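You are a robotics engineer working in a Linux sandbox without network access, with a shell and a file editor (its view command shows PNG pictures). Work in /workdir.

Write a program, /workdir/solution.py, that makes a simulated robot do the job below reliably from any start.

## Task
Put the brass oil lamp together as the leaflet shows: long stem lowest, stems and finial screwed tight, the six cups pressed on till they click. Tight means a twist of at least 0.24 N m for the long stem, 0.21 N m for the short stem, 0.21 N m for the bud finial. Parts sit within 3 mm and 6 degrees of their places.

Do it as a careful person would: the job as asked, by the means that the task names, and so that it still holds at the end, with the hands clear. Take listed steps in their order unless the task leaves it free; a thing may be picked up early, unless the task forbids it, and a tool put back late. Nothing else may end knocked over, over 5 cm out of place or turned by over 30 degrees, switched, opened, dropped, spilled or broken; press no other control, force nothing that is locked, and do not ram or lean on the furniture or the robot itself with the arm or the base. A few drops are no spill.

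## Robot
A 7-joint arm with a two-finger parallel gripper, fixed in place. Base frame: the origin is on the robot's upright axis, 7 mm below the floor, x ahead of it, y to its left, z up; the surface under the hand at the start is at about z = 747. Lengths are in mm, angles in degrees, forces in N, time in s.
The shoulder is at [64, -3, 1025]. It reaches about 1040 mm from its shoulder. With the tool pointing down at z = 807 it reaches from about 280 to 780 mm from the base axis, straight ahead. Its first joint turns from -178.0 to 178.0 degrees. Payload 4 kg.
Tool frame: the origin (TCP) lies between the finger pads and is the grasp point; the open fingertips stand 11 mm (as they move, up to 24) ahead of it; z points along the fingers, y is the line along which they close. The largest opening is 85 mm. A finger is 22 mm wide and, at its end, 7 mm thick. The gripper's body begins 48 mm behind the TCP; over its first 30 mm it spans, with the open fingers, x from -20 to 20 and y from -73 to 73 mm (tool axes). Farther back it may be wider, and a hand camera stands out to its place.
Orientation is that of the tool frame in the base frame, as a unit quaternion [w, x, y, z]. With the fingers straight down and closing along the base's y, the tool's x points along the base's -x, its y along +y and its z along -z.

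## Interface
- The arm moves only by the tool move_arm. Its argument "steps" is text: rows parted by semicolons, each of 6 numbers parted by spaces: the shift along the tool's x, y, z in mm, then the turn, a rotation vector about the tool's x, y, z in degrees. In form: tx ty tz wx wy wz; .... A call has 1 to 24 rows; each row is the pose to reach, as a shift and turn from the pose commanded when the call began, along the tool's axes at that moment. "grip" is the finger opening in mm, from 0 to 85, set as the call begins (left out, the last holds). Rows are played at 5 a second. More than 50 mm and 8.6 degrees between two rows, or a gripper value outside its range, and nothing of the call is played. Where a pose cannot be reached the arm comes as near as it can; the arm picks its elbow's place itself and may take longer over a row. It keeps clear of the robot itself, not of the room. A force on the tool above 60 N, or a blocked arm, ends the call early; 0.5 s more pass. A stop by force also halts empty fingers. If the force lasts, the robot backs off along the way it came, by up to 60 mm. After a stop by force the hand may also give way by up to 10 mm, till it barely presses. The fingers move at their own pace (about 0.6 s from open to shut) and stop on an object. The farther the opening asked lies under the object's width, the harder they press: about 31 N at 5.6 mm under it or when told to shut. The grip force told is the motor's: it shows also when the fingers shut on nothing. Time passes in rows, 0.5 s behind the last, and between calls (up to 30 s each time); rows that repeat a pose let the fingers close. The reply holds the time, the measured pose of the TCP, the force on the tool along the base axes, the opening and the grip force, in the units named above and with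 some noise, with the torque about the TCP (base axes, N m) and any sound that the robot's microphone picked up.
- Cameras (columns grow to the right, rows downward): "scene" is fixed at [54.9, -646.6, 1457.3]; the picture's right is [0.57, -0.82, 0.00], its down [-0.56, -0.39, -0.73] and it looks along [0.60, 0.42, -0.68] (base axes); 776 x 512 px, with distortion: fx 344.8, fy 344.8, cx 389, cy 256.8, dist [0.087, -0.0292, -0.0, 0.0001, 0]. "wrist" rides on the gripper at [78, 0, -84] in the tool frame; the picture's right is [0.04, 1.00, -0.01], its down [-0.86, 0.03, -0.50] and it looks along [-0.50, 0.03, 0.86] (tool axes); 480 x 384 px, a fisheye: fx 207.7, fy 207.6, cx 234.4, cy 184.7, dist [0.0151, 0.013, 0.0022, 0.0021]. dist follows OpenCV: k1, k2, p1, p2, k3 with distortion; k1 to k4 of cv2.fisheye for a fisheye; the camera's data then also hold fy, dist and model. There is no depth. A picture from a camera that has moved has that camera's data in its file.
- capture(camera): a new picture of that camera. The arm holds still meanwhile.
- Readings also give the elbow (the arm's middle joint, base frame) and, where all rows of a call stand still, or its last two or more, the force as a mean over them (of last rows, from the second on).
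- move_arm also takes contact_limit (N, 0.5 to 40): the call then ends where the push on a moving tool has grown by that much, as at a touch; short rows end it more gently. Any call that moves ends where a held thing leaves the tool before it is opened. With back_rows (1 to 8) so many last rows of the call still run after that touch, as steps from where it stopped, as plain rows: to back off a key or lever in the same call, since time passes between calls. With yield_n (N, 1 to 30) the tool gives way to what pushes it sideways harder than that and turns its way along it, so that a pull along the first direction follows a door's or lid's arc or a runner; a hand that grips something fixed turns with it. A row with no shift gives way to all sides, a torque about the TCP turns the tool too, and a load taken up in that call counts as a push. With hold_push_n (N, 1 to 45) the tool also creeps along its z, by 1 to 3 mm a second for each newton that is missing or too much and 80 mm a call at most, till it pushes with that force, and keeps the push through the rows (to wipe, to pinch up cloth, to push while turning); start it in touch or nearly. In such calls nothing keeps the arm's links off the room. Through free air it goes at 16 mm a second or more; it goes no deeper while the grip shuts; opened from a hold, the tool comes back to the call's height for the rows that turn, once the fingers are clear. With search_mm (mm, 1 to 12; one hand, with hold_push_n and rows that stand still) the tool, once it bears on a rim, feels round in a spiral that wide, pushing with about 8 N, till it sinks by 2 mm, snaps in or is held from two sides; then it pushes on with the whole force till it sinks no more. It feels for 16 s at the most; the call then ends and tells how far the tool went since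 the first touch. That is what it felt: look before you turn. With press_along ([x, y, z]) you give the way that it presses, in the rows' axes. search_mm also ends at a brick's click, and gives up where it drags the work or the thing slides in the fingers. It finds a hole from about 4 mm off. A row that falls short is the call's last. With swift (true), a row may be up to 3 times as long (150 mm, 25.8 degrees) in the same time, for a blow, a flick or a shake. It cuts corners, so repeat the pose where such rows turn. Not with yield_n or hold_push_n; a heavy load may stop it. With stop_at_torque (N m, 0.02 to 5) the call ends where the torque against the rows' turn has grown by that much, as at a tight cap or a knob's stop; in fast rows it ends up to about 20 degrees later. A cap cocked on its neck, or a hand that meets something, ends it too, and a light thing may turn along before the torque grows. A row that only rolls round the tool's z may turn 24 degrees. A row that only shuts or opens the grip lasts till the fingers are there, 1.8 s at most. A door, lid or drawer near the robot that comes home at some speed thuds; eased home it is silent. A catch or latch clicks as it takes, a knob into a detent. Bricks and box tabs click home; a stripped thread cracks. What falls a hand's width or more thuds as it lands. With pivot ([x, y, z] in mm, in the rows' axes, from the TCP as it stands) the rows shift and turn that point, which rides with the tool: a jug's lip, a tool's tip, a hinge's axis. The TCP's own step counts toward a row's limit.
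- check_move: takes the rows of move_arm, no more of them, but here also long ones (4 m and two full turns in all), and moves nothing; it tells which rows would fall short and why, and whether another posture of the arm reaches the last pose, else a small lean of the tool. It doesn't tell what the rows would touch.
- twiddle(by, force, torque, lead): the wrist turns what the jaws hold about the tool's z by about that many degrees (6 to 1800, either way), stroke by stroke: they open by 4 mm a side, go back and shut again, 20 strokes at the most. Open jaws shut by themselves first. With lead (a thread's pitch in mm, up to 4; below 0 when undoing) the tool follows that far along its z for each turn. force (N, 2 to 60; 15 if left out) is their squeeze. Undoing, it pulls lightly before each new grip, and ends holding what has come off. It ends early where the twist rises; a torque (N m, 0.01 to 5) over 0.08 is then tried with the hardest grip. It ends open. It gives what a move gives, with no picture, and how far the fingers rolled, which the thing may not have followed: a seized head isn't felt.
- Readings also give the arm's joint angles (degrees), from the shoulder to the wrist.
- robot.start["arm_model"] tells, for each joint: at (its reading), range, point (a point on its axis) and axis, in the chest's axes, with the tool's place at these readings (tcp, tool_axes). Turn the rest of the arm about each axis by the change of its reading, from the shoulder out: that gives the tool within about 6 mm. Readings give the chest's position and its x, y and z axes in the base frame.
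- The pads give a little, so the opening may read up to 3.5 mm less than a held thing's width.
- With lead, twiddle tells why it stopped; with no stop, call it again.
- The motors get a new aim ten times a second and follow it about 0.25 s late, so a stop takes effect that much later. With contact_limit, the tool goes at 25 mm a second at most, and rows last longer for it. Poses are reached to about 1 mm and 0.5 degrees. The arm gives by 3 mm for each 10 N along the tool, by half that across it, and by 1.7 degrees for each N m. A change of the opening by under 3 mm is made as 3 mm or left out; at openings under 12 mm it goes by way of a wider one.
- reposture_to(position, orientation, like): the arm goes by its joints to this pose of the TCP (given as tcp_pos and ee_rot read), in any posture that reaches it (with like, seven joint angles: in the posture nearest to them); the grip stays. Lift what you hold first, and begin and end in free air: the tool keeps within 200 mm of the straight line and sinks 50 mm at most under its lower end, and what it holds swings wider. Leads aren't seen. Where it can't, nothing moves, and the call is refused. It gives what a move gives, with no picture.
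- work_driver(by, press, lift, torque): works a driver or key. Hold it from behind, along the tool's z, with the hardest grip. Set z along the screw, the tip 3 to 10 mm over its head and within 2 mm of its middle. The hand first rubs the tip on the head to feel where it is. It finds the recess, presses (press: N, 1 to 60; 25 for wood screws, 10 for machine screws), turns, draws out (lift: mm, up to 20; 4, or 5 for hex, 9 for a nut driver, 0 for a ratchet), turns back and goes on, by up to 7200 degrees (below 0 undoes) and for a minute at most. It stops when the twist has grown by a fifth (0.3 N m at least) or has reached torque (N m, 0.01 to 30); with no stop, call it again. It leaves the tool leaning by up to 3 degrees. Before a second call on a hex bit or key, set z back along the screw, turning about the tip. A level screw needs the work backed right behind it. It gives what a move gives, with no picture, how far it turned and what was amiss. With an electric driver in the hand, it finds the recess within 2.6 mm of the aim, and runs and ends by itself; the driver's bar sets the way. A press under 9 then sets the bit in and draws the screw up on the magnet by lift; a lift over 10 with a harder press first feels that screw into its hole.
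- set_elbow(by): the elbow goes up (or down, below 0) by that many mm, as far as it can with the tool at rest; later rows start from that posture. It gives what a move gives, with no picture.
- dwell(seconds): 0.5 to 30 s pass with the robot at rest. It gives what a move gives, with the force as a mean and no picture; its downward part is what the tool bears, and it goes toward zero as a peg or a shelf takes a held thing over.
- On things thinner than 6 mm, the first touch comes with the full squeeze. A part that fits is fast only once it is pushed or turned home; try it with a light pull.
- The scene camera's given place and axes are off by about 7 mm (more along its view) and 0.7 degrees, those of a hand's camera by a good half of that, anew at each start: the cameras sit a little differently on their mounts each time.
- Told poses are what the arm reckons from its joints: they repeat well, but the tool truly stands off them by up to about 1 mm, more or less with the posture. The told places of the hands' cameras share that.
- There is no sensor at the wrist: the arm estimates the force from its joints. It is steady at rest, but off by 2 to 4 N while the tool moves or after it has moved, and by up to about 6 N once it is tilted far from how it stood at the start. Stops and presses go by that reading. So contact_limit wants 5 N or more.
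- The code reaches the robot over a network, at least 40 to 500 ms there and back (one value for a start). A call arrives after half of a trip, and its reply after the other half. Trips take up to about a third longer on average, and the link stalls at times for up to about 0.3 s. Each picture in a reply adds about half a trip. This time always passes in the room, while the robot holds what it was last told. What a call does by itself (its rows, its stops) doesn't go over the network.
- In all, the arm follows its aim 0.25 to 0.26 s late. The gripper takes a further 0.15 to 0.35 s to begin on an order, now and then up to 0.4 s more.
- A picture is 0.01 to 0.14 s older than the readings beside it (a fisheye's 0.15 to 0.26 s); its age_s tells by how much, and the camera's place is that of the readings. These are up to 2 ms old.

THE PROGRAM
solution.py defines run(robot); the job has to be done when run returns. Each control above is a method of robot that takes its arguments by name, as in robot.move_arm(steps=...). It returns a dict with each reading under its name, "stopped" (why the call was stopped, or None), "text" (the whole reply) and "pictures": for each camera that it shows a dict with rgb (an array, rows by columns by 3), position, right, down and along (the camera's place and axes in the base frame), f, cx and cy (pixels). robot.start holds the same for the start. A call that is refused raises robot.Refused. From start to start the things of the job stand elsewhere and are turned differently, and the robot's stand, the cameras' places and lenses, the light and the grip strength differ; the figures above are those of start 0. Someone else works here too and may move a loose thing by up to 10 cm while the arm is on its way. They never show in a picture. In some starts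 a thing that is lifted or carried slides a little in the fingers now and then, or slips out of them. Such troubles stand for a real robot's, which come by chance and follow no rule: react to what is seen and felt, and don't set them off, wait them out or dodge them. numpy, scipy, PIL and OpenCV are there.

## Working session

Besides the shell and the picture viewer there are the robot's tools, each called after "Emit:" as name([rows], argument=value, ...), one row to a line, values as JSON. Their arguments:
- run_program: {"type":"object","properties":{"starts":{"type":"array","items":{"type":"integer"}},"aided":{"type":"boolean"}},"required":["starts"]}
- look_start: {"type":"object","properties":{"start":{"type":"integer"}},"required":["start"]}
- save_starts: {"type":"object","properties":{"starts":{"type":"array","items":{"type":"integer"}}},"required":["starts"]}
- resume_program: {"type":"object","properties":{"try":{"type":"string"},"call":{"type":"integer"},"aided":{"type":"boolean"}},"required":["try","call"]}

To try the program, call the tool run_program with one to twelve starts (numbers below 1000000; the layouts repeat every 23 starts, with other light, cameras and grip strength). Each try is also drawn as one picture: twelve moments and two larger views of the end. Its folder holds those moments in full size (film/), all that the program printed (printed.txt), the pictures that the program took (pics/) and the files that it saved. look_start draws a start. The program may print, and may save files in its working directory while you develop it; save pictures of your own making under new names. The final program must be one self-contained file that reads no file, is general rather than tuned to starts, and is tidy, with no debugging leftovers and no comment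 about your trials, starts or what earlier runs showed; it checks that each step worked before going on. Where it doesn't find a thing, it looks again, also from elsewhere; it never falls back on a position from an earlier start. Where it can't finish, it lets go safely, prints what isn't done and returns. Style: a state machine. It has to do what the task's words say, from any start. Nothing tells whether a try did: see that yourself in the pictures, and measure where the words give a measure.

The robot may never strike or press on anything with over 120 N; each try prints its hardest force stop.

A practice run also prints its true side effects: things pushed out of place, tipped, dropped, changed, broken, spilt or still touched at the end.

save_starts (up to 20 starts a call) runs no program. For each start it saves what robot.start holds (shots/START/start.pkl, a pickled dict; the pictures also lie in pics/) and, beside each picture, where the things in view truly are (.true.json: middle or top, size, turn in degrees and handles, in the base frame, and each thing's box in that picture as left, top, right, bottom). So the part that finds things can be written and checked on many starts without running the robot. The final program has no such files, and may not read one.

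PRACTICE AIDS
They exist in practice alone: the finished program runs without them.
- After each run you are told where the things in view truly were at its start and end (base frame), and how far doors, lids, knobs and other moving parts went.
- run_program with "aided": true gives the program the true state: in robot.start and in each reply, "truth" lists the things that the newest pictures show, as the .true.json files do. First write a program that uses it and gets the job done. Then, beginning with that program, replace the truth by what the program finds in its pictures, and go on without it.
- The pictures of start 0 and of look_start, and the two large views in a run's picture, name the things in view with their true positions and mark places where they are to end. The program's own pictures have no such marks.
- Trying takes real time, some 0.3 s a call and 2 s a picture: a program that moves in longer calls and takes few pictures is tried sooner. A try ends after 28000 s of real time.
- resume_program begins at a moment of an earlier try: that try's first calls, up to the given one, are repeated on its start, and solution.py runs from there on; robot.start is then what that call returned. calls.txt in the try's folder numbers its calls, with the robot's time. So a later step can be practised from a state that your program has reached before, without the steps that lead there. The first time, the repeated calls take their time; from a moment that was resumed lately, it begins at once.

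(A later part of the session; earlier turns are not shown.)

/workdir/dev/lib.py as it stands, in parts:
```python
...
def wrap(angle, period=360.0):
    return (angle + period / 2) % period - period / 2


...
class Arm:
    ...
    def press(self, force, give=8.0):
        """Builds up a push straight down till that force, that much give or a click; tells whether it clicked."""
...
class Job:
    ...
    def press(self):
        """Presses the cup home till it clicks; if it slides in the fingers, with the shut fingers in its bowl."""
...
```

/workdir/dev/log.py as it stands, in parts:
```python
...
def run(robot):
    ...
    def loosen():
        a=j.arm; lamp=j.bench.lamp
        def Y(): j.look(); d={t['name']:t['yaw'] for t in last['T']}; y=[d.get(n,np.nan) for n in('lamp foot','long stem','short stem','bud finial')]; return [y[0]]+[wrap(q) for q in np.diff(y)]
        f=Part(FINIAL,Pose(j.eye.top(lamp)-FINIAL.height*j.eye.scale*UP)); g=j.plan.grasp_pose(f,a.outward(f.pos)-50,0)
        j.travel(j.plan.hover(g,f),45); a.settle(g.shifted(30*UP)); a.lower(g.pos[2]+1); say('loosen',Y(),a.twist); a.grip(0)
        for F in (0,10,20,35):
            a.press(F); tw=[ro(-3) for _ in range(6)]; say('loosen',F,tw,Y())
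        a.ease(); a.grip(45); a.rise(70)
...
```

View /workdir/runs/027_start43/film.png

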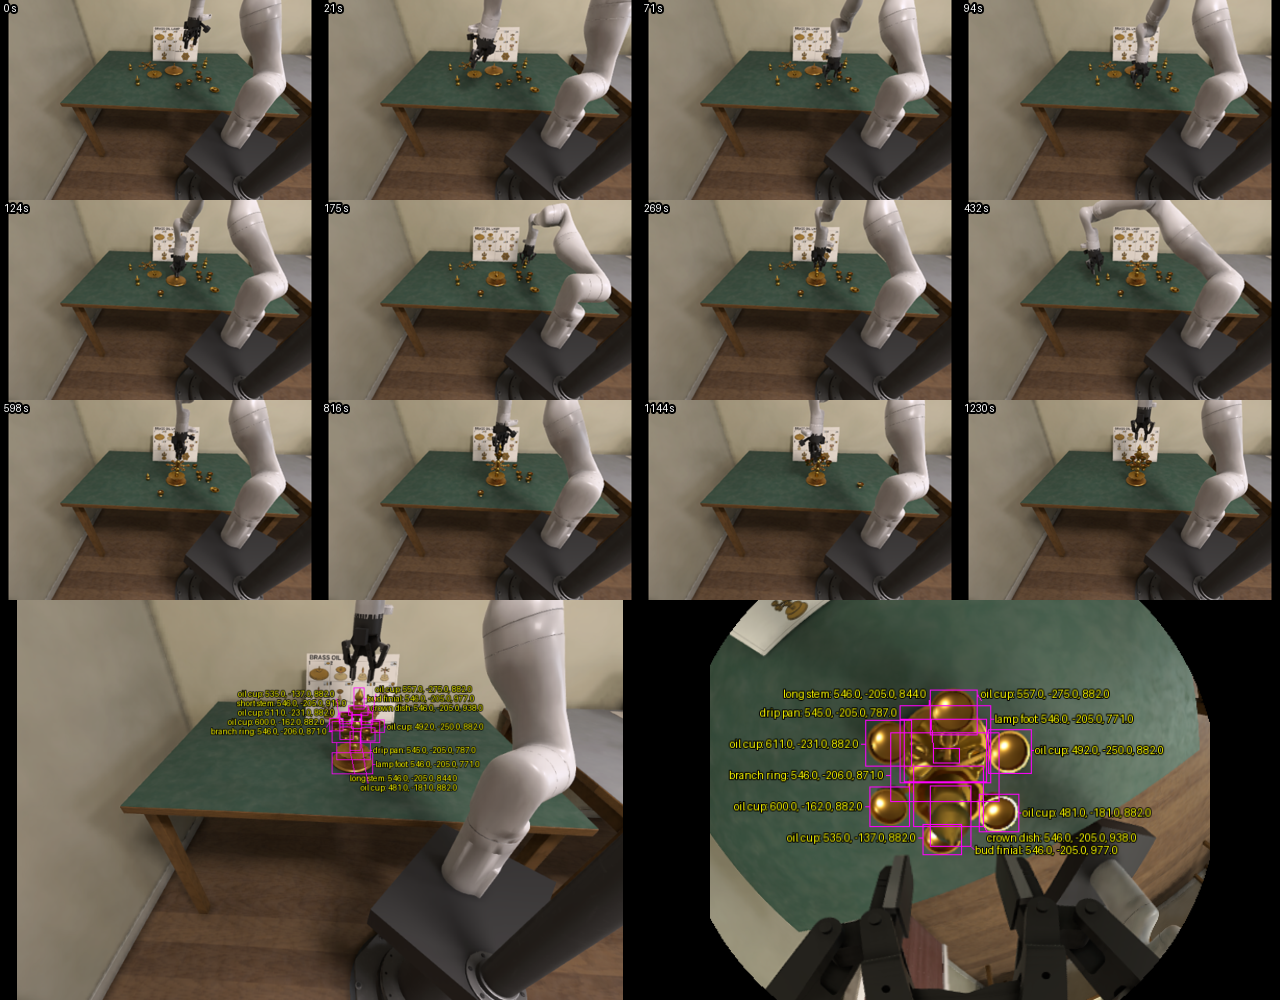

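```bash
cd /workdir && grep -n -B8 -A14 "TROUBLE" runs/027_start33/log.txt | cut -c1-200; for r in 43 33 29; do echo == $r; grep "twiddle\|roll\|^ *[0-9.]* ==" runs/027_start$r/log.txt | grep -v "(-3" | awk '{printf "%s | ", substr($0,1,46)} END {print ""}' | sed 's/  */ /g'; done
```

```text
133- 828.5    lower True [425.4 455.8 913.2] above 12.5 [ 2.7 -1.8  3.9]
134- 834.2     ['heard: snap'] [425.2 455.  911.9]
135- 834.2    press [-0.2 -0.8 -1.3] aim [ -1.9  -5.2 -30. ] F [-0.9 -2.8 42.4] True
136- 837.0 PRESS [584.   51.3 936.3   0.1   0.1  17.3] open 0.0 j3,7 [-2.7, 16.4]
137- 839.3 LET_GO [583.7  51.3 956.6   0.1   0.1  17.3] open 52.5 j3,7 [-2.8, 16.4]
138- 839.3 == oil cup True PICK
139- 847.1    follow #50 oil cup True moved [ 0.7 -0.2  0. ] sup 0.74 err(tool) [ 0.6 -0.6 -1.3] tilt 0
140- 850.5    lower False [561.2 256.6 778.5] above -0.6 [ 1.9 -1.7  1.7]
141: 853.9 PICK TROUBLE stopped in row 3: the held thing left the tool; the commanded pose is now the measured one [561.5 256.9 804.2] open 29.4
142- 857.2 RECOVER [563.5  27.2 844.1   0.   -0.   -0.3] open 14.7 j3,7 [6.7, 4.0]
143- 867.4    follow #54 lamp True moved [ 0.3 -0.4  0. ] sup 0.79 err(tool) [-0.3  0.5 -1.5] tilt 0 yaw err [0.6]
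144- 867.4 SURVEY [ 557.8   23.  1056.4    0.    -0.    84.3] open 84.8 j3,7 [-10.7, 80.5]
145- 867.4    shared [-0.277, -0.382, -3.297, -0.107, 0.305, 0.278, 744.263, 1.037, -0.037] missing [] lying [('oil cup', 70.0, array([563.2, 284.5, 755.9]))] site [370.2 415.3 744.3]
146- 867.4 == oil cup False PICK
147- 874.8    follow #55 oil cup True moved [-0.3 -1.1  0. ] sup 0.73 err(tool) [ 1.2 -1.3 -1.2] tilt 63
148- 878.2    lower False [586.4 267.  772.8] above -0.2 [ 1.6 -2.   2.9]
149- 881.1 PICK [590.5  26.9 797.8  26.5  14.2 118.5] open 41.9 j3,7 [-24.6, 125.5]
150- 885.5    hold #57 True err(tool) [ 0.1 -0.1 -1.6] tilt 7 
151- 889.2    lower True [560.3 286.5 777.3] above 14.2 [ 1.6 -1.2  3.7]
152- 891.7 SET_DOWN [576.7  29.8 814.8 -33.9  20.8  56.3] open 52.5 j3,7 [10.8, 44.2]
153- 891.7 == oil cup True PICK
154- 899.3    follow #58 oil cup True moved [-0.5 -0.7  0. ] sup 0.72 err(tool) [-0.5  0.3 -1.3] tilt 0
155- 902.0    lower False [559.8 279.1 779. ] above -0.1 [ 1.3 -0.3  2.3]
== 43
 51.5 == oil cup False PICK | 89.6 == oil cup False PICK | 110.2 == lamp foot False PICK | 127.8 == drip pan True PICK | 161.2 == long stem True PICK | 198.4 roll (80,) 0.14 | 269.3 twiddle False 800.0 None [ 545. -20 | 315.1 twiddle True 416.0 the twist at the | 322.5 roll (2,) 0.48 | 323.5 roll (2,) 0.5 | 331.2 == branch ring False PICK | 360.0 == branch ring True PICK | 392.5 == bud finial False PICK | 422.2 == short stem True PICK | 463.0 roll (80,) 0.05 | 532.4 twiddle False 800.0 None [ 546. -20 | 566.8 twiddle False 422.0 None [ 545.5 -20 | 574.1 roll (2,) 0.29 | 575.1 roll (2,) 0.15 | 576.2 roll (2,) 0.25 | 577.2 roll (2,) 0.37 | 578.3 roll (2,) 0.4 | 579.3 roll (2,) 0.39 | 580.3 roll (2,) 0.4 | 581.3 roll (2,) 0.56 | 582.4 roll (2,) 0.62 | 594.9 twiddle True 0.0 the twist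 at the wr | 601.4 roll (2,) 0.44 | 602.4 roll (2,) 0.42 | 603.4 roll (2,) 0.49 | 611.6 == crown dish True PICK | 644.1 == bud finial True PICK | 680.2 roll (80,) 0.08 | 751.0 twiddle False 800.0 None [ 545.9 -20 | 815.8 twiddle False 800.0 None [ 546.2 -20 | 877.7 twiddle False 750.0 None [ 545.1 -20 | 905.9 twiddle True 143.0 the twist at the | 913.2 roll (2,) 0.15 | 914.2 roll (2,) 0.2 | 915.3 roll (2,) 0.51 | 916.3 roll (2,) 0.52 | 924.9 == oil cup True PICK | 965.7 == oil cup True PICK | 1010.8 == oil cup True PICK | 1052.0 == oil cup True PICK | 1075.8 == oil cup True PICK | 1118.2 == oil cup True PICK | 1159.8 == oil cup True PICK | 1199.6 == oil cup True INSPECT | 
== 33
 42.0 == lamp foot False PICK | 73.4 == drip pan False PICK | 91.5 == drip pan True PICK | 118.6 == long stem False PICK | 137.6 == long stem True PICK | 166.0 roll (80,) 0.27 | 234.2 twiddle False 800.0 None [369.7 415. | 277.1 twiddle True 365.0 the twist at the | 282.9 roll (2,) 0.75 | 283.7 roll (2,) 0.74 | 289.7 == branch ring True PICK | 318.3 == short stem False PICK | 347.4 == short stem True PICK | 383.7 roll (80,) 0.18 | 452.3 twiddle False 800.0 None [370.3 415. | 494.6 twiddle True 365.0 the twist at the | 499.9 roll (2,) 0.38 | 500.7 roll (2,) 0.43 | 501.7 roll (2,) 0.56 | 502.4 roll (2,) 0.66 | 508.5 == crown dish True PICK | 536.0 == bud finial True PICK | 568.7 roll (80,) -0.06 | 638.5 twiddle False 800.0 None [369.6 415. | 702.9 twiddle False 800.0 None [370.1 414. | 771.5 twiddle True 619.0 the twist at the | 777.0 roll (2,) 0.35 | 777.8 roll (2,) 0.41 | 778.5 roll (2,) 0.4 | 779.3 roll (2,) 0.5 | 780.2 roll (2,) 0.58 | 785.5 == oil cup True PICK | 839.3 == oil cup True PICK | 867.4 == oil cup False PICK | 891.7 == oil cup True PICK | 947.3 == oil cup True PICK | 989.9 == oil cup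 True PICK | 1024.1 == oil cup True PICK | 1063.4 == oil cup True PICK | 1097.5 == oil cup True INSPECT | 
== 29
 46.1 == oil cup False PICK | 82.8 == lamp foot False PICK | 100.3 == drip pan False PICK | 124.4 == drip pan True PICK | 153.4 == long stem False PICK | 174.3 == long stem True PICK | 204.4 roll (80,) -0.04 | 274.0 twiddle False 800.0 None [469.8 310. | 305.6 twiddle True 262.0 the twist at the | 312.3 roll (2,) 0.04 | 313.2 roll (2,) 0.15 | 314.1 roll (2,) 0.07 | 315.0 roll (2,) 0.41 | 315.8 roll (2,) 0.57 | 323.6 == branch ring True PICK | 355.3 == short stem False PICK | 382.9 == short stem True PICK | 422.5 roll (80,) -0.15 | 492.6 twiddle False 800.0 None [471.1 311. | 531.5 twiddle False 126.0 the arm has no r | 539.8 roll (2,) -0.17 | 540.7 roll (2,) -0.24 | 541.5 roll (2,) -0.24 | 542.4 roll (2,) -0.27 | 543.3 roll (2,) -0.31 | 544.1 roll (2,) -0.29 | 545.2 roll (2,) -0.32 | 546.0 roll (2,) -0.29 | 546.9 roll (2,) -0.33 | 547.8 roll (2,) -0.28 | 548.7 roll (2,) -0.16 | 549.6 roll (2,) -0.18 | 589.0 twiddle True 279.0 the twist at the | 594.9 roll (2,) 0.44 | 595.8 roll (2,) 0.36 | 601.6 == crown dish True PICK | 633.8 == bud finial True PICK | 666.3 roll (80,) -0.16 | 736.5 twiddle False 800.0 None [471.7 311. | 799.2 twiddle False 800.0 None [472.1 311. | 867.8 twiddle True 645.0 the twist at the | 873.3 roll (2,) 0.17 | 874.2 roll (2,) 0.25 | 875.1 roll (2,) 0.33 | 876.0 roll (2,) 0.38 | 876.8 roll (2,) 0.32 | 877.7 roll (2,) 0.4 | 884.0 == oil cup True PICK | 928.0 == oil cup True PICK | 972.7 == oil cup True PICK | 1016.0 == oil cup True PICK | 1061.4 == oil cup True PICK | 1098.4 == oil cup True PICK | 1143.1 == oil cup True INSPECT | 
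```

```bash
cd /workdir && cat dev/fake.py; cat src/a_shapes.py | sed -n 1,260p
```

```text
import sys,pickle,json,glob,time
from lib import *
np.set_printoptions(precision=1, suppress=True, linewidth=200)
cv2.setNumThreads(1)
K={k.name:k for k in STACK+[FOOT,CUP]}
class Fake:
    class Refused(Exception): pass
    def __init__(s,n,drop=None):
        st=pickle.load(open(f'/workdir/shots/{n}/start.pkl','rb')); s.start=st
        T=json.load(open(glob.glob(f'/workdir/shots/{n}/pics/*scene*.true.json')[0]))
        if isinstance(T,dict): T=T.get('things',T)
        s.z0=T[0]['foot_top_z'][0]; s.eye=Eye(s.z0); s.sc=s.eye.shared[7]=T[0]['size'][0]/144
        s.P=[Part(K[t['name']],Pose(at_height(t['centre'],s.z0),turn(t['yaw']*UP))) for t in T if t['name'] in K]
        s.arm=Arm(s); s.cmd=s.tool=s.arm.tool; s.op=85.; s.held=None; s.t=0; s.f=0; s.j7=st['joint angles'][6]
        w=s.lens=st['pictures']['wrist']; s.v=View(w,np.zeros(6)); s.mount=s.tool.inverse()@s.v.told
        az=s.arm.outward(s.P[0].pos); C=[(-370,-620),(430,-620),(430,620),(-370,620),(-370,-620)]
        s.edge=np.array([s.P[0].pos+u*heading(az)+v*heading(az+90) for i in range(4) for u,v in np.linspace(C[i],C[i+1],30)]); s.on=[s.P[0]]; s.minroom=(99,''); s.drop=drop or {}; s.rng=np.random.default_rng(n); s.calls=0; s.pics=0
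    def floor(s,p):
        if p.tilt<3 and p.kind is CUP:
            r=[q for q in s.on if q.kind is RING]
            for a in range(0,360,60) if r else ():
                d=level_distance(s.eye.points(r[0],66*heading(a)),p.pos)
                if d<12: return r[0].pos[2]+(5.5*s.sc+1 if d<2 else 13.5*s.sc)
        elif p.tilt<3 and p.kind is not FOOT and level_distance(p.pos,s.P[0].pos)<14:
            top=s.eye.top([q for q in s.on if not q.kind.hole][-1])[2]
            return top if level_distance(p.pos,s.P[0].pos)>2 else top-28*s.sc if p.kind.hole else top-10*s.sc+4.4
        return s.z0+(p.pos[2]-s.eye.skin([p])[:,2].min() if p.tilt>3 else 0)
    def reply(s,stop=None,text=''):
        x,y,z,w=Rotation.from_matrix(s.tool.rot).as_quat(); s.calls+=1; s.t+=.7
        return {'t':s.t,'tcp_pos':s.tool.pos,'ee_rot':[w,x,y,z],'opening':s.op,'contact_force':[0,0,s.f],'ft_torque':[0,0,.5*bool(s.held)],'grasp_force':97 if s.held else 0,'joint angles':[0]*6+[s.j7],'elbow':s.arm.elbow(s.tool),'stopped':stop,'text':text+'\n'+(stop or '')}
    def move_arm(s,steps,grip=None,contact_limit=None):
        if grip is not None:
            s.t+=.6
            if s.held and grip>s.op:
                p=s.held[0]; s.held=None
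                if p.pos[2]-s.floor(p)>3 and p not in s.on: print('!! released in air',p.kind.name)
                if s.eye.skin([p])[:,2].min()>s.z0+20 and p not in s.on: s.on.append(p)
            if not s.held:
                o=s.op; s.op=grip
                for p in s.P:
                    g=s.tool.to_inner(s.eye.points(p,p.kind.grip.height*UP)); w=p.kind.grip.width*s.sc
                    if grip<w<o+1 and abs(g[0])<9 and abs(g[1])<8 and -12<g[2]<26:
                        if p not in s.on: p.pose=p.pose.shifted(-g[1]*s.tool.rot[:,1])
                        s.held=(p,s.tool.inverse()@p.pose); s.op=w
        b=prev=s.cmd; rows=[np.array(r.split(),float) for r in steps.split(';')]; assert len(rows)<=24
        for r in rows:
            g=b@Pose(r[:3],turn(r[3:]))
            rv=turn_vector(prev.rot.T@g.rot)
            assert np.linalg.norm(g.pos-prev.pos)<=50 and (np.linalg.norm(rv)<=8.6),(g.pos-prev.pos,rv)
            prev=s.cmd=s.tool=g; s.t+=.2; s.f=0; s.j7+=wrap(s.arm.yaw(g)-s.j7)
            if abs(s.j7)>200: print('!! j7',s.j7)
            if not s.arm.reaches(g,0): print('!! reach',s.arm.coordinates(g))
            O=[p for p in s.P if not(s.held and p is s.held[0])]
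            room=(99,'') if s.held and s.held[0].pos[2]-s.floor(s.held[0])<6 else min((hand_clearance(g,s.op,s.eye.skin([p])),p.kind.name+' hand %.0f'%s.t) for p in O); s.minroom=min(s.minroom,room,(s.arm.link_clearance(g,s.eye.skin(O)),'link'))
            if s.held:
                p,h=s.held; z=p.pos[2]; p.pose=g@h; pen=(z if p in s.on and p.kind is not FOOT else s.floor(p))-p.pos[2]
                if p.kind is FOOT: s.minroom=min(s.minroom,(cKDTree(s.eye.skin(O)).query(s.eye.skin([p]))[0].min(),'foot'))
                if s.drop.get(p.kind) and p.pos[2]>s.z0+90 and min(level_distance(p.pos,q.pos)-q.kind.radius for q in O)>50:
                    B=Bench(s.eye); p.pose=B.resting(p.kind,p.pos,turn(s.drop[p.kind].pop()*heading(s.rng.uniform(0,360)))).pose; s.held=None; s.op=0; s.cmd=s.tool
                    return s.reply('the held thing left the tool')
                if p.kind.twist and pen>0 and abs(rv[2])>5 and p.pos[2]>s.z0+20 and p not in s.on: s.on.append(p)
                if pen>0 or (p in s.on and p.kind.twist):
                    s.tool=g.shifted(pen*UP); p.pose=s.tool@h; s.f=2*pen
                    if contact_limit and s.f>contact_limit: s.cmd=s.tool; s.f=0; return s.reply("changed by as much as was asked; on the row's line")
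        return s.reply(text='heard: snap' if s.f>30 else '')
    def twiddle(s,by,torque,lead):
        s.t+=by/14
        s.tw=not getattr(s,'tw',0)
        if s.tw: return s.reply()
        p=s.on[-1]; p.pose=p.pose.shifted(-4.4*UP); s.cmd=s.tool=s.tool.shifted(-4.4*UP); return s.reply('rose to the torque asked')
    def dwell(s,seconds): s.t+=seconds; return s.reply()
    def reposture_to(s,position,orientation,like):
        w,x,y,z=orientation; s.cmd=s.tool=Pose(np.array(position),Rotation.from_quat([x,y,z,w]).as_matrix()); s.j7=like[6]; return s.reply()
    def capture(s,camera):
        s.pics+=1
        if camera=='scene': return s.start
        s.v.lens=s.lens; c=s.v.told=s.tool@s.mount; im=np.zeros((384,480,3),np.float32); im[:]=(90,70,70)
        cv2.fillPoly(im,[np.round(s.v.pixels(s.edge)).astype(np.int32)],(60,95,70))
        big=dict(s.lens,f=s.lens['f']*3,fy=s.lens['fy']*3,cx=s.lens['cx']*3+1,cy=s.lens['cy']*3+1); s.v.lens=big; s.v.open=np.zeros((384*3,480*3))
        m=cv2.GaussianBlur(cv2.resize(s.eye.mask(s.v,s.P),(480,384),interpolation=cv2.INTER_AREA),(0,0),.6)[...,None]
        im=im*(1-m)+m*[140,105,40]
        return {'pictures':{'wrist':dict(s.lens,rgb=im.astype(np.uint8),position=c.pos,right=c.rot[:,0],down=c.rot[:,1],along=c.rot[:,2])}}
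if __name__=='__main__':
    V='-v' in sys.argv
    for n in [int(a) for a in sys.argv[1:] if a[0]!='-']:
        r=Fake(n,{CUP:[70,180,70],LONG:[90],SHORT:[90],FINIAL:[94]} if '-d' in sys.argv else None); j=Job(r); t0=time.time(); log=[]
        for st in State:
            if st is not State.END:
                def wrapf(f,st=st):
                    def g():
                        t1=time.time(); o=f(); log.append(st.name)
                        if len(log)>400: raise SystemExit('loop')
                        if V: print('%4.0f'%r.t,st.name,j.target and j.target.kind.name,'cpu %.1f'%(time.time()-t1),j.arm.coordinates(j.arm.aim))
                        return o
                    return g
                setattr(j,st.name.lower(),wrapf(getattr(j,st.name.lower())))
        j.run(); print(n,'t %.0f'%r.t,'calls',r.calls,'pics',r.pics,'cpu %.0f'%(time.time()-t0),'on',len(r.on),'setdowns',log.count('SET_DOWN'),'surveys',log.count('SURVEY'),'room %.1f %s'%r.minroom,'site',j.lamp_site,flush=True)
"""Assembles the brass oil lamp in the leaflet's order.

foot, drip pan, long stem, branch ring, short stem, crown dish, bud finial, six cups

The parts are found by fitting their outlines to the wrist camera's pictures; the same fit
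gives the table's height, the size of the kit and the camera's seat on its bracket.
Lengths are in mm, angles in degrees, forces in N, torques in N m.
"""
import re
from dataclasses import dataclass, field
from enum import Enum, auto

import cv2
import numpy as np
from scipy import ndimage
from scipy.spatial import cKDTree
from scipy.spatial.transform import Rotation

# --------------------------------------------------------------------------- geometry

UP = np.array([0.0, 0.0, 1.0])
AROUND = np.linspace(0.0, 2 * np.pi, 48, endpoint=False)


def turn(vector):
    """Rotation matrix of a rotation vector."""
    return Rotation.from_rotvec(vector, degrees=True).as_matrix()


def turn_vector(matrix):
    return Rotation.from_matrix(matrix).as_rotvec(degrees=True)


def turn_onto(a, b):
    """Rotation vector of the least turn that takes direction a to direction b."""
    axis = np.cross(a, b)
    sine = np.linalg.norm(axis)
    return axis / max(sine, 1e-9) * np.degrees(np.arctan2(sine, np.dot(a, b)))


def heading(angle):
    return np.array([np.cos(np.radians(angle)), np.sin(np.radians(angle)), 0.0])


def bearing(vector):
    return float(np.degrees(np.arctan2(vector[1], vector[0])))


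def wrap(angle, period=360.0):
    return (angle + period / 2) % period - period / 2


def level_distance(a, b):
    return float(np.hypot(a[0] - b[0], a[1] - b[1]))


def at_height(point, z):
    return np.array([point[0], point[1], z], float)


def polar(radius, height, angle):
    radius, height, angle = np.broadcast_arrays(radius, height, angle)
    return np.stack([radius * np.cos(angle), radius * np.sin(angle), height], -1)


def unit(vectors):
    return vectors / (np.linalg.norm(vectors, axis=-1, keepdims=True) + 1e-12)


@dataclass
class Pose:
    pos: np.ndarray
    rot: np.ndarray = field(default_factory=lambda: np.eye(3))

    def __matmul__(self, other):
        return Pose(self.pos + self.rot @ other.pos, self.rot @ other.rot)

    def inverse(self):
        return Pose(-self.rot.T @ self.pos, self.rot.T)

    def shifted(self, by):
        return Pose(self.pos + by, self.rot)

    def to_outer(self, points):
        return np.asarray(points) @ self.rot.T + self.pos

    def to_inner(self, points):
        return (np.asarray(points) - self.pos) @ self.rot


# --------------------------------------------------------------------------- the kit

class Piece:
    """A solid of revolution; its profile is (radius, height) from the bottom up."""

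    def __init__(self, profile, pose=None):
        self.profile = np.array([(0, profile[0][1]), *profile, (0, profile[-1][1])], float)
        self.pose = pose or Pose(np.zeros(3))
        self.hoops = self.pose.to_outer(polar(self.profile[:, :1], self.profile[:, 1:], AROUND))

    def skin(self, spacing=5.0):
        """Points spread over the surface."""
        points = []
        for a, b in zip(self.profile[1:-1], self.profile[2:]):
            for radius, height in np.linspace(a, b, int(np.linalg.norm(b - a) / spacing) + 1, endpoint=False):
                count = max(4, int(2 * np.pi * radius / spacing))
                points.append(polar(radius, height, np.arange(count) * 2 * np.pi / count))
        return self.pose.to_outer(np.concatenate(points))

    def contour(self, eye):
        """Where rays from the eye graze the piece: points, tangents and outward normals."""
        eye = self.pose.to_inner(eye)
        off_axis, side = np.hypot(eye[0], eye[1]), np.arctan2(eye[1], eye[0])
        step = np.diff(self.profile, axis=0)
        length = np.linalg.norm(step, axis=1)
        n_r, n_z = step[:, 1] / length, -step[:, 0] / length
        offset = n_r * self.profile[:-1, 0] + n_z * (self.profile[:-1, 1] - eye[2])
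        facing = offset[:, None] < n_r[:, None] * off_axis * np.cos(AROUND - side)
        i, j = np.nonzero(facing[1:] != facing[:-1])
        points = [polar(*self.profile[i + 1].T, AROUND[j])]
        tangents = [polar(1.0, 0.0, AROUND[j] + np.pi / 2)]
        outward = [polar(n_r[i] + n_r[i + 1], n_z[i] + n_z[i + 1], AROUND[j])]
        for k in np.nonzero(np.abs(offset) < np.abs(n_r) * off_axis)[0]:
            count = int(np.ceil(length[k] / 3))
            along = self.profile[k] + np.tile((np.arange(count) + 0.5) / count, 2)[:, None] * step[k]
            angle = side + np.repeat([-1, 1], count) * np.arccos(offset[k] / n_r[k] / off_axis)
            points.append(polar(*along.T, angle))
            tangents.append(polar(-n_z[k], n_r[k], angle))
            outward.append(polar(n_r[k], n_z[k], angle))
        points, tangents, outward = map(np.concatenate, (points, tangents, outward))
        normals = unit(np.cross(points - eye, tangents))
        normals *= np.sign((normals * outward).sum(1))[:, None]
        return self.pose.to_outer(points), tangents @ self.pose.rot.T, normals @ self.pose.rot.T


@dataclass
class Grip:
    """Where the fingers take a part: its width there, and heights over its underside."""
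    width: float
    height: float
    fingertips: float
    floor: float = 2.5


@dataclass(eq=False)
class Kind:
    """A sort of part at the kit's nominal size."""
    name: str
    pieces: list
    grip: Grip
    rests: tuple = ()       # tilts in which it can lie when it is not upright
    hole: bool = False      # slides over a stud
    twist: float = 0.0      # is screwed on, this tight at least
    spokes: bool = False    # its turn about its axis matters
    scallop: float = 0.0    # how far its rim strays from a circle

    def __post_init__(self):
        self.skin = np.concatenate([piece.skin() for piece in self.pieces])
        self.height = max(piece.hoops[..., 2].max() for piece in self.pieces)
        self.radius = np.hypot(self.skin[:, 0], self.skin[:, 1]).max()

    def joined(self, other, pose):
        """The shape of this with the other part put on at that pose."""
        pieces = [Piece(piece.profile[1:-1], pose @ piece.pose) for piece in other.pieces]
        return Kind("lamp", self.pieces + pieces, self.grip, spokes=self.spokes or other.spokes)


STUD_LENGTH, STUD_RADIUS, PITCH = 28.0, 3.7, 1.25
PEG_CIRCLE, PEG_FOOT, PEG_TOP = 66.0, 5.5, 13.5


def branches():
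    for angle in range(0, 360, 60):
        out = heading(angle)
        yield Piece([(12, 0), (12, PEG_FOOT), (2.5, PEG_FOOT), (2.5, PEG_TOP)], Pose(PEG_CIRCLE * out))
        yield Piece([(9.7, 1.5), (9.7, 3.5)], Pose(37 * out))
        yield Piece([(3.2, 12), (3.2, 55)], Pose(2.8 * UP, turn(90 * heading(angle + 90))))


def stud(shoulder):
    return [(STUD_RADIUS, shoulder), (STUD_RADIUS, shoulder + STUD_LENGTH)]


SOCKET = [(14.3, 0), (14.5, 6), (14.4, 11), (12, 15.5)]
FOOT = Kind("lamp foot", [Piece([(71, 0), (72.3, 5.5), (68.5, 11), (17, 35.6), (19.7, 37.5), (19.7, 40), *stud(40)])],
            Grip(8, 62, 44, 43))
PAN = Kind("drip pan", [Piece([(40, 0), (55, 6.8), (55, 8.8), (40, 2.5), (12.5, 2.5), (12.5, 18)])],
           Grip(25, 16, 4.5, 4), rests=(180,), hole=True, scallop=1.7)
LONG = Kind("long stem", [Piece([*SOCKET, (9.7, 19.5), (10.6, 21.5), (14.3, 26.3), (16, 32), (16.5, 36), (15, 41.6),
                                 (12, 46.3), (9.5, 51), (14.3, 54), (14.3, 62), *stud(62)])],
            Grip(33, 35, 28), rests=(90,), twist=0.24)
RING = Kind("branch ring", [Piece([(12.5, 0), (12.5, 18)]), *branches()],
            Grip(25, 16, 7, 6.5), rests=(180,), hole=True, spokes=True)
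SHORT = Kind("short stem", [Piece([*SOCKET, (8, 21), (8, 30), (14.3, 32), (14.3, 45.5), *stud(46)])],
             Grip(28, 38, 26), rests=(90,), twist=0.21)
DISH = Kind("crown dish", [Piece([(15.3, 0), (22, 3), (27.5, 10.8), (27.5, 12.2), (12.5, 12.2), (12.5, 18)])],
            Grip(55, 11.5, 2.5), rests=(180,), hole=True, scallop=1.3)
FINIAL = Kind("bud finial", [Piece([*SOCKET, (6, 19), (9, 21.4), (12.1, 26), (13.1, 30), (11.8, 36), (8.7, 41.3),
                                    (4, 48), (1.3, 56)])],
              Grip(28, 24, 3), rests=(94,), twist=0.21)
CUP = Kind("oil cup", [Piece([(12, 0), (12, 1.6), (7.5, 4.5), (7.5, 9), (14.2, 12.4), (17, 15.4), (19.8, 21.6),
                              (20.6, 25), (20.6, 27)])],
           Grip(41, 24, 12), rests=(70, 180))
STACK = [PAN, LONG, RING, SHORT, DISH, FINIAL]
CUP_COUNT = 6


@dataclass(eq=False)
class Part:
    """One part; the origin of its pose is the middle of its underside."""
    kind: Kind
    pose: Pose

    @property
    def pos(self):
        return self.pose.pos

    @property
    def tilt(self):
        return float(np.degrees(np.arccos(np.clip(self.pose.rot[2, 2], -1, 1))))


# --------------------------------------------------------------------------- the hand

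def fingertip(opening):
    """How far the fingertips stand ahead of the TCP; they swing on links."""
    return float(np.sqrt(57.15 ** 2 - (opening / 2 - 5.4) ** 2) - 32.5)


def hand_boxes(opening):
    """The hand as boxes in the tool frame, each as its lowest and highest corner."""
    gap, tip = opening / 2, fingertip(opening)
    finger = np.array([[(-11, gap, tip - 8), (11, gap + 7.5, tip)],
                       [(-11, gap, tip - 42), (11, gap + 13, tip - 8)],
                       [(-19, gap + 2, tip - 68), (19, gap + 40, tip - 40)]])
    body = np.array([[(-20, -73, -104), (20, 73, -48)],
                     [(-38, -20, -330), (38, 20, -104)],
                     [(-28, -42, -330), (28, 42, -104)],
                     [(-57, -18, -126), (-34, 18, -87)],
                     [(38, -46, -180), (85, 46, -145)],
                     [(55, -20, -128), (108, 20, -76)]], float)
    return np.concatenate([finger, np.sort(finger * [1, -1, 1], axis=1), body])


def box_corners(boxes):
    return boxes[:, np.indices((2, 2, 2)).reshape(3, -1).T, [0, 1, 2]]


def hand_clearance(tool, opening, points):
    """Least distance between the hand and the points."""
    points = tool.to_inner(points)
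    points = points[(np.abs(points[:, :2]) < 150).all(1)]
    if not len(points):
        return 40.0
    boxes = hand_boxes(opening)
    beyond = np.maximum(boxes[:, None, 0] - points, points - boxes[:, None, 1])
    return float((np.linalg.norm(np.maximum(beyond, 0), axis=2) + np.minimum(beyond.max(2), 0)).min())
```

```bash
cd /workdir && python3 - <<'E'
s=open('dev/log.py').read()
s=s.replace("a.press(F); tw=[ro(-3) for _ in range(6)]","a.clicked=False; a.press(F); tw=[ro(-3,step=-8) for _ in range(6)]")
s=s.replace("return [y[0]]+[wrap(q) for q in np.diff(y)]","return [y[0]]+[int(wrap(q)) for q in np.nan_to_num(np.diff(y))]")
open('dev/log.py','w').write(s)
E
cat dev/lib.py dev/log.py > solution.py; cat src/b_vision.py
```

```text
# --------------------------------------------------------------------------- pictures

BRASS_LEVEL = 0.45


def sample(image, pixels):
    pixels = np.clip(pixels, -99, 9999).astype(np.float32)
    return cv2.remap(image, pixels[..., 0], pixels[..., 1], cv2.INTER_LINEAR)


def fill_hull(mask, pixels):
    corners = np.round(np.clip(pixels.reshape(-1, 2), -3000, 3000) * 8).astype(np.int32)
    cv2.fillConvexPoly(mask, cv2.convexHull(corners), 1, shift=3)


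def large_patches(mask, width, area):
    """The patches of the mask that are at least that wide and that large."""
    opened = cv2.morphologyEx(mask.astype(np.uint8), cv2.MORPH_OPEN, np.ones((width, width)))
    _, labels, stats, _ = cv2.connectedComponentsWithStats(opened)
    return (labels > 0) & (stats[labels, cv2.CC_STAT_AREA] >= area)


class View:
    """A picture with its pixels told apart into cloth, brass and the rest.

    `seat` (shift and turn in the camera's axes) corrects the camera's told place; the views of
    one camera share it.
    """

    def __init__(self, picture, seat, tool=None, opening=85.0):
        self.lens, self.seat, self.tool = picture, seat, tool
        axes = np.array([picture["right"], picture["down"], picture["along"]]).T
        self.told = Pose(np.array(picture["position"], float), Rotation.from_matrix(axes).as_matrix())
        rgb = picture["rgb"].astype(np.float32)
        cloth_colour = self.cloth_colour(rgb)
        self.tint = rgb / cloth_colour
        smooth = cv2.GaussianBlur(self.tint, (0, 0), 0.6)
        yellow = (smooth[..., 0] - smooth[..., 2]) / (smooth.mean(2) + 0.1)
        yellow[cv2.blur(rgb.max(2), (5, 5)) < 7] = 0
        light = smooth[..., 0] * cloth_colour[0]
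        pale = light / max(1.9 * cloth_colour[0], 110)
        self.paper = large_patches((pale > 1) & (yellow < BRASS_LEVEL), 7, 2500).astype(np.float32)
        flat_glare = np.clip(light / max(2.6 * cloth_colour[0], 170) - 1 + BRASS_LEVEL, 0, 1)
        rim_glare = np.minimum((light - 130) / 100, cv2.morphologyEx(light, cv2.MORPH_TOPHAT, np.ones((11, 11))) / 90)
        glare = np.maximum(rim_glare, flat_glare * (1 - cv2.dilate(self.paper, np.ones((5, 5)))))
        self.brass = cv2.morphologyEx(np.maximum(yellow, glare), cv2.MORPH_CLOSE, np.ones((3, 3)))
        red, green, blue = cv2.split(cv2.GaussianBlur(self.tint, (0, 0), 1.0) + 0.03)
        self.cloth = ((green > 0.44 * (red + blue)) & (np.abs(yellow) < 0.3) & (light < 170)
                      & (green > 0.2)).astype(np.float32)
        self.open = np.zeros(rgb.shape[:2], np.float32)
        self.open[2:-2, 2:-2] = 1
        if tool is not None:
            rows, columns = np.indices(self.open.shape)
            self.open[np.hypot(columns - picture["cx"], rows - picture["cy"]) > 225] = 0
            self.open[self.hand_mask(opening) > 0] = 0

    @staticmethod
    def cloth_colour(rgb):
        colours = cv2.blur(rgb, (5, 5))[::4, ::4].reshape(-1, 3) + 1
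        lit = (colours[:, 1] > 22) & (colours[:, 2] > 0.5 * colours[:, 1]) & (colours[:, 0] < 1.7 * colours[:, 2])
        colours = colours[lit] if lit.any() else colours
        greenness = np.log(colours) @ [-0.75, 1, -0.25]
        top = np.percentile(greenness, 95)
        return np.median(colours[greenness >= top - 0.4 * abs(top)], axis=0)

    def hand_mask(self, opening):
        mask = np.zeros(self.open.shape, np.uint8)
        for corners in box_corners(hand_boxes(opening)[:7]):
            fill_hull(mask, self.pixels(self.tool.to_outer(corners)))
        margin = 5 if self.seat.any() else 21
        return cv2.dilate(mask, np.ones((margin, margin)))

    def camera(self):
        return self.told @ Pose(self.seat[:3], turn(self.seat[3:]))

    def pixels(self, points):
        lens, k = self.lens, self.lens["dist"]
        seen = self.camera().to_inner(points)
        aside = np.hypot(seen[..., 0], seen[..., 1]) + 1e-9
        angle = np.arctan2(aside, seen[..., 2])
        if lens["model"] == "fisheye":
            spread = angle * np.polyval([k[3], k[2], k[1], k[0], 1], np.minimum(angle, 1.3) ** 2)
        else:
            slope = np.tan(np.minimum(angle, 1.5))
            spread = slope * np.polyval([k[4], k[1], k[0], 1], np.minimum(slope, 1.6) ** 2)
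        return seen[..., :2] * (spread / aside)[..., None] * [lens["f"], lens["fy"]] + [lens["cx"], lens["cy"]]

    def pixels_per_mm(self, point):
        return self.lens["f"] / np.linalg.norm(point - self.told.pos)

    def edges(self, pixels, normals, reach):
        """Along each normal, the nearest place within reach where brass ends; nan for none."""
        rows, side = np.arange(len(pixels)), 8
        steps = np.arange(-reach - 2, reach + 2.01, 0.25)
        brass = sample(self.brass, pixels[:, None] + normals[:, None] * steps[:, None])
        ends = ((brass[:, side:-side] >= BRASS_LEVEL) & (brass[:, side + 1:1 - side] < BRASS_LEVEL)
                & (brass[:, :-2 * side] > BRASS_LEVEL) & (brass[:, 2 * side:] < 0.33))
        nearest = np.argmin(np.where(ends, np.abs(steps[side:-side]), np.inf), axis=1)
        rough = steps[nearest + side]
        steps = np.arange(-2.5, 2.51, 0.25)
        line = pixels[:, None] + normals[:, None] * (rough[:, None] + steps)[..., None]
        tint = sample(self.tint, line)
        inner, outer = tint[:, 1:4].mean(1), tint[:, -3:].mean(1)
        glaring = tint[:, :8, 2].max(1) > 1.3 * outer[:, 2] + 0.2
        contrast = np.where(glaring[:, None], [1, 1, 0], [1, 0, -1])
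        share = np.einsum("ijk,ik->ij", tint - (inner + outer)[:, None] / 2, contrast)
        halves = (share[:, :-1] > 0) & (share[:, 1:] <= 0)
        half = np.argmin(np.where(halves, np.abs(steps[:-1] + 0.3), np.inf), axis=1)
        fine = steps[half] + 0.25 * share[rows, half] / (share[rows, half] - share[rows, half + 1] + 1e-9)
        good = ends[rows, nearest] & halves[rows, half] & (sample(self.open, line).min(1) > 0.99)
        return np.where(good, rough + fine, np.nan)

    def dark_dot(self, pixel, radius, reach):
        """The middle of a hole of that radius in brass, within reach of the pixel, or None."""
        half = int(1.8 * radius + reach + 2)
        grid = np.stack(np.meshgrid(*[np.arange(-half, half + 0.1, 0.5)] * 2), -1)
        light = sample(self.tint.mean(2), pixel + grid)
        darkness = np.where(np.linalg.norm(grid, axis=2) <= reach, cv2.GaussianBlur(light, (0, 0), radius), np.inf)
        middle = grid.reshape(-1, 2)[np.argmin(darkness)]
        for _ in range(3):
            away = np.linalg.norm(grid - middle, axis=2) / radius
            core, collar = np.median(light[away < 0.5]), np.percentile(light[(away > 1.4) & (away < 1.8)], 15)
            if core > 0.6 * collar or sample(self.open, pixel + grid)[away < 1.5].min() < 0.99:
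                return None
            weight = np.clip(2 - 3 * (light - core) / (collar - core + 1e-6), 0, 1) * (away < 1.5)
            middle = (grid * weight[..., None]).sum((0, 1)) / weight.sum()
        return pixel + middle


class Eye:
    """Fits the parts' outlines to views, and keeps what all the fits share."""

    SHARED_SPREAD = np.array([4, 4, 8, 0.4, 0.4, 0.4, 25, 0.1, 0.5])
    ON_TABLE = (30, 30, 0, 0, 0, 20)

    def __init__(self, table_guess):
        self.shared = np.array([0, 0, 0, 0, 0, 0, table_guess, 1, 0], float)
        self.expected = self.shared.copy()

    seat = property(lambda self: self.shared[:6])
    table = property(lambda self: self.shared[6])
    scale = property(lambda self: self.shared[7])
    bloom = property(lambda self: self.shared[8])

    def points(self, part, local):
        return part.pose.to_outer(self.scale * np.asarray(local))

    def skin(self, parts):
        return np.concatenate([np.zeros((0, 3))] + [self.points(part, part.kind.skin) for part in parts])

    def top(self, part):
        return self.points(part, part.kind.height * UP)

    def middle(self, part):
        return self.points(part, part.kind.height / 2 * UP)

    def mask(self, view, parts):
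        mask = np.zeros(view.open.shape, np.uint8)
        for part in parts:
            for piece in part.kind.pieces:
                hoops = view.pixels(self.points(part, piece.hoops[1:-1]))
                for k in range(len(hoops) - 1):
                    fill_hull(mask, hoops[k:k + 2])
        return mask.astype(np.float32)

    def outline(self, view, part, others=0.0):
        """The part's outline where it is clear of the hand and of the mask `others`."""
        eye = part.pose.to_inner(view.camera().pos) / self.scale
        local, tangents, outward = map(np.concatenate, zip(*(piece.contour(eye) for piece in part.kind.pieces)))
        pixels, ahead, out = view.pixels(self.points(part, [local, local + 0.1 * tangents, local + 0.1 * outward]))
        normals = unit((ahead - pixels)[:, ::-1] * [1, -1])
        normals *= np.sign(((out - pixels) * normals).sum(1))[:, None]
        beside = pixels[:, None] + normals[:, None] * np.array([[1.6], [3.0]])
        clear = sample(view.open * (1 - np.maximum(self.mask(view, [part]), others)), beside).min(1) > 0.5
        return local[clear], pixels[clear], normals[clear]

    def supports(self, views, part, covers=None, least=12):
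        """For each view that shows enough of the part's outline, the share of it that lies on an edge."""
        shares = []
        for view, cover in zip(views, covers or [0.0] * len(views)):
            _, pixels, normals = self.outline(view, part, cover)
            if len(pixels) >= least:
                reach = 1.3 + (0.4 + part.kind.scallop) * view.pixels_per_mm(part.pos)
                shares.append(np.mean(np.abs(view.edges(pixels, normals, reach + 1) - self.bloom) < reach))
        return shares

    def support(self, views, part, covers=None):
        return float(np.mean(self.supports(views, part, covers) or 0))

    def absent(self, view, part, share=0.6):
        """Tells whether the view shows cloth in over that share of the part's place."""
        inside = cv2.erode(self.mask(view, [part]), np.ones((3, 3))) * view.open
        bare = view.cloth * (view.brass < BRASS_LEVEL)
        return inside.sum() > 60 and (inside * bare).sum() > share * inside.sum()

    def matches(self, view, part, reach_mm, cover):
        """Model points, the pixels they are seen at, normals, spreads, and which are edges."""
        zoom = view.pixels_per_mm(self.middle(part))
        reach = max(1.5, (reach_mm + part.kind.scallop) * zoom)
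        local, pixels, normals = self.outline(view, part, cover)
        found = view.edges(pixels, normals, reach) if len(pixels) else np.zeros(0)
        good = np.isfinite(found)
        spread = np.hypot(0.5, 1.5 * part.kind.scallop * zoom) * max(1.0, good.sum() / 60) ** 0.5
        rows = np.c_[local, pixels + normals * found[:, None], normals, np.full((len(found), 2), [spread, 1])][good]
        if part.kind.hole and zoom > 0.9 and part.tilt < 60:
            dot = view.dark_dot(view.pixels(self.top(part)), 4 * zoom, min(reach, 7 * zoom))
            if dot is not None:
                rows = np.r_[rows, [[0, 0, part.kind.height, *dot, *axis, 0.1, 0] for axis in np.eye(2)]]
        return rows[:, :3], rows[:, 3:5], rows[:, 5:7], rows[:, 7], rows[:, 8], reach

    def fit(self, views, parts, reaches, spread=ON_TABLE, about=None, covers=None, calibrate=False):
        """Moves the parts till their outlines lie on the views' edges.

        `spread` tells how far a part may shift and turn, in the axes and about the origin of the
        pose `about`; with `calibrate` the shared values move too.
        """
        begun, table = [part.pose for part in parts], self.table
        spreads = np.r_[self.SHARED_SPREAD * calibrate, np.tile(spread, len(parts))]
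        slots = range(9, len(spreads), 6)
        for slot, part in zip(slots, parts):
            spreads[slot + 5] *= part.kind.spokes or 30 < part.tilt < 150
        expected = np.r_[self.expected, np.zeros(len(spreads) - 9)]
        values, free = np.r_[self.shared, expected[9:]], np.nonzero(spreads)[0]

        def apply(values):
            self.shared[:] = values[:9]
            for part, pose, slot in zip(parts, begun, slots):
                pivot = about or Pose(pose.to_outer(part.kind.height / 2 * UP))
                motion = pivot @ Pose(values[slot:slot + 3], turn(values[slot + 3:slot + 6])) @ pivot.inverse()
                part.pose = (motion @ pose).shifted((self.table - table) * UP)

        def misses(view, part, local, seen, normals, spread, is_edge, reach):
            return ((seen - view.pixels(self.points(part, local))) * normals).sum(1) - self.bloom * is_edge

        for reach in reaches:
            pairs = [(slot, (view, part, *self.matches(view, part, reach, cover)))
                     for view, cover in zip(views, covers or [0.0] * len(views)) for slot, part in zip(slots, parts)]
            pairs = [(slot, pair) for slot, pair in pairs if len(pair[2]) >= 2]
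            if not pairs:
                return
            before = [misses(*pair) for _, pair in pairs]
            slopes = []
            for index in free:
                apply(values + 1e-3 * (np.arange(len(values)) == index))
                slopes.append(np.concatenate([
                    (misses(*pair) - miss) * 1e3 if index < 9 or slot <= index < slot + 6 else 0 * miss
                    for (slot, pair), miss in zip(pairs, before)]))
            slopes, miss, change = np.array(slopes).T, np.concatenate(before), np.zeros(len(free))
            noise = np.concatenate([pair[5] for _, pair in pairs])
            soft = np.concatenate([np.maximum(pair[5], pair[7] / 2.5) for _, pair in pairs])
            for _ in range(6):
                weights = 1 / noise ** 2 / (1 + ((miss + slopes @ change) / soft) ** 2)
                change = -np.linalg.solve(slopes.T * weights @ slopes + np.diag(spreads[free] ** -2.0),
                                          slopes.T @ (weights * miss) + (values - expected)[free] / spreads[free] ** 2)
            values[free] += change
            apply(values)


class TableMap:
    """The views laid over each other on a level plane: where there is cloth, brass or paper."""

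    CELL, HALF = 2.5, 1150.0

    def __init__(self, views, height, covers=None):
        ticks = np.arange(-self.HALF, self.HALF, self.CELL)
        self.grid = np.stack([*np.meshgrid(ticks, ticks, indexing="ij"), np.full((len(ticks),) * 2, height)], -1)
        total = 0.0
        for view, cover in zip(views, covers or [0.0] * len(views)):
            seen = view.open * (1 - cover)
            layers = [seen, seen * view.cloth, seen * (view.brass > BRASS_LEVEL), seen * view.paper]
            total = total + sample(np.dstack(layers).astype(np.float32), view.pixels(self.grid))
        seen, cloth, brass, paper = cv2.split(total)
        self.cloth = self.largest(ndimage.binary_opening(cloth > np.maximum(0.6, 0.15 * seen), iterations=2))
        self.table = np.zeros(self.cloth.shape, np.uint8)
        if self.cloth.any():
            fill_hull(self.table, np.argwhere(self.cloth)[:, ::-1])
        self.table = ndimage.binary_erosion(self.table, iterations=5)
        self.paper = ndimage.binary_fill_holes(large_patches((paper > 0.5) & (cloth < 0.5) & self.table, 7, 1500))
        self.brass = np.where(self.table & ~self.paper, brass / np.maximum(seen, 0.8), 0).astype(np.float32)
        self.brass *= np.clip(1 - cloth / np.maximum(seen, 1), 0, 1)

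    @staticmethod
    def largest(mask):
        labels, count = ndimage.label(mask)
        return labels == np.argmax(np.bincount(labels.ravel())[1:]) + 1 if count else mask

    def cells(self, points):
        cells = np.round((np.asarray(points)[..., :2] + self.HALF) / self.CELL).astype(int)
        return tuple(np.moveaxis(np.clip(cells, 0, len(self.grid) - 1), -1, 0))

    def depth(self, mask):
        return cv2.distanceTransform(mask.astype(np.uint8), cv2.DIST_L2, 5) * self.CELL

    def lumps(self, least):
        """Middles and radii of the lumps of brass, the thickest first."""
        depth = cv2.GaussianBlur(self.depth(ndimage.binary_fill_holes(self.brass > 0.5)), (0, 0), 1.0)
        peaks = (depth == ndimage.maximum_filter(depth, 7)) & (depth > least)
        return sorted(zip(self.grid[peaks], depth[peaks]), key=lambda lump: -lump[1])

    def best_star(self, scale):
        """The place and turn at which the branch ring's six arms match best."""
        best = (-np.inf, None, None)
        for angle in range(0, 60, 5):
            pattern = np.zeros((81, 81), np.float32)
            for offset, sign in ((0, 1), (30, -1)):
                arms = polar(scale * np.arange(28, 76, 2.0)[:, None], 0, np.radians(np.arange(0, 360, 60) + angle + offset))
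                np.add.at(pattern, tuple(np.round(arms[..., :2].reshape(-1, 2).T / self.CELL).astype(int) + 40), sign)
            score = cv2.filter2D(self.brass, -1, cv2.GaussianBlur(pattern, (0, 0), 1.0))
            if score.max() > best[0]:
                best = (score.max(), self.grid.reshape(-1, 3)[score.argmax()], angle)
        return best[1:]
```

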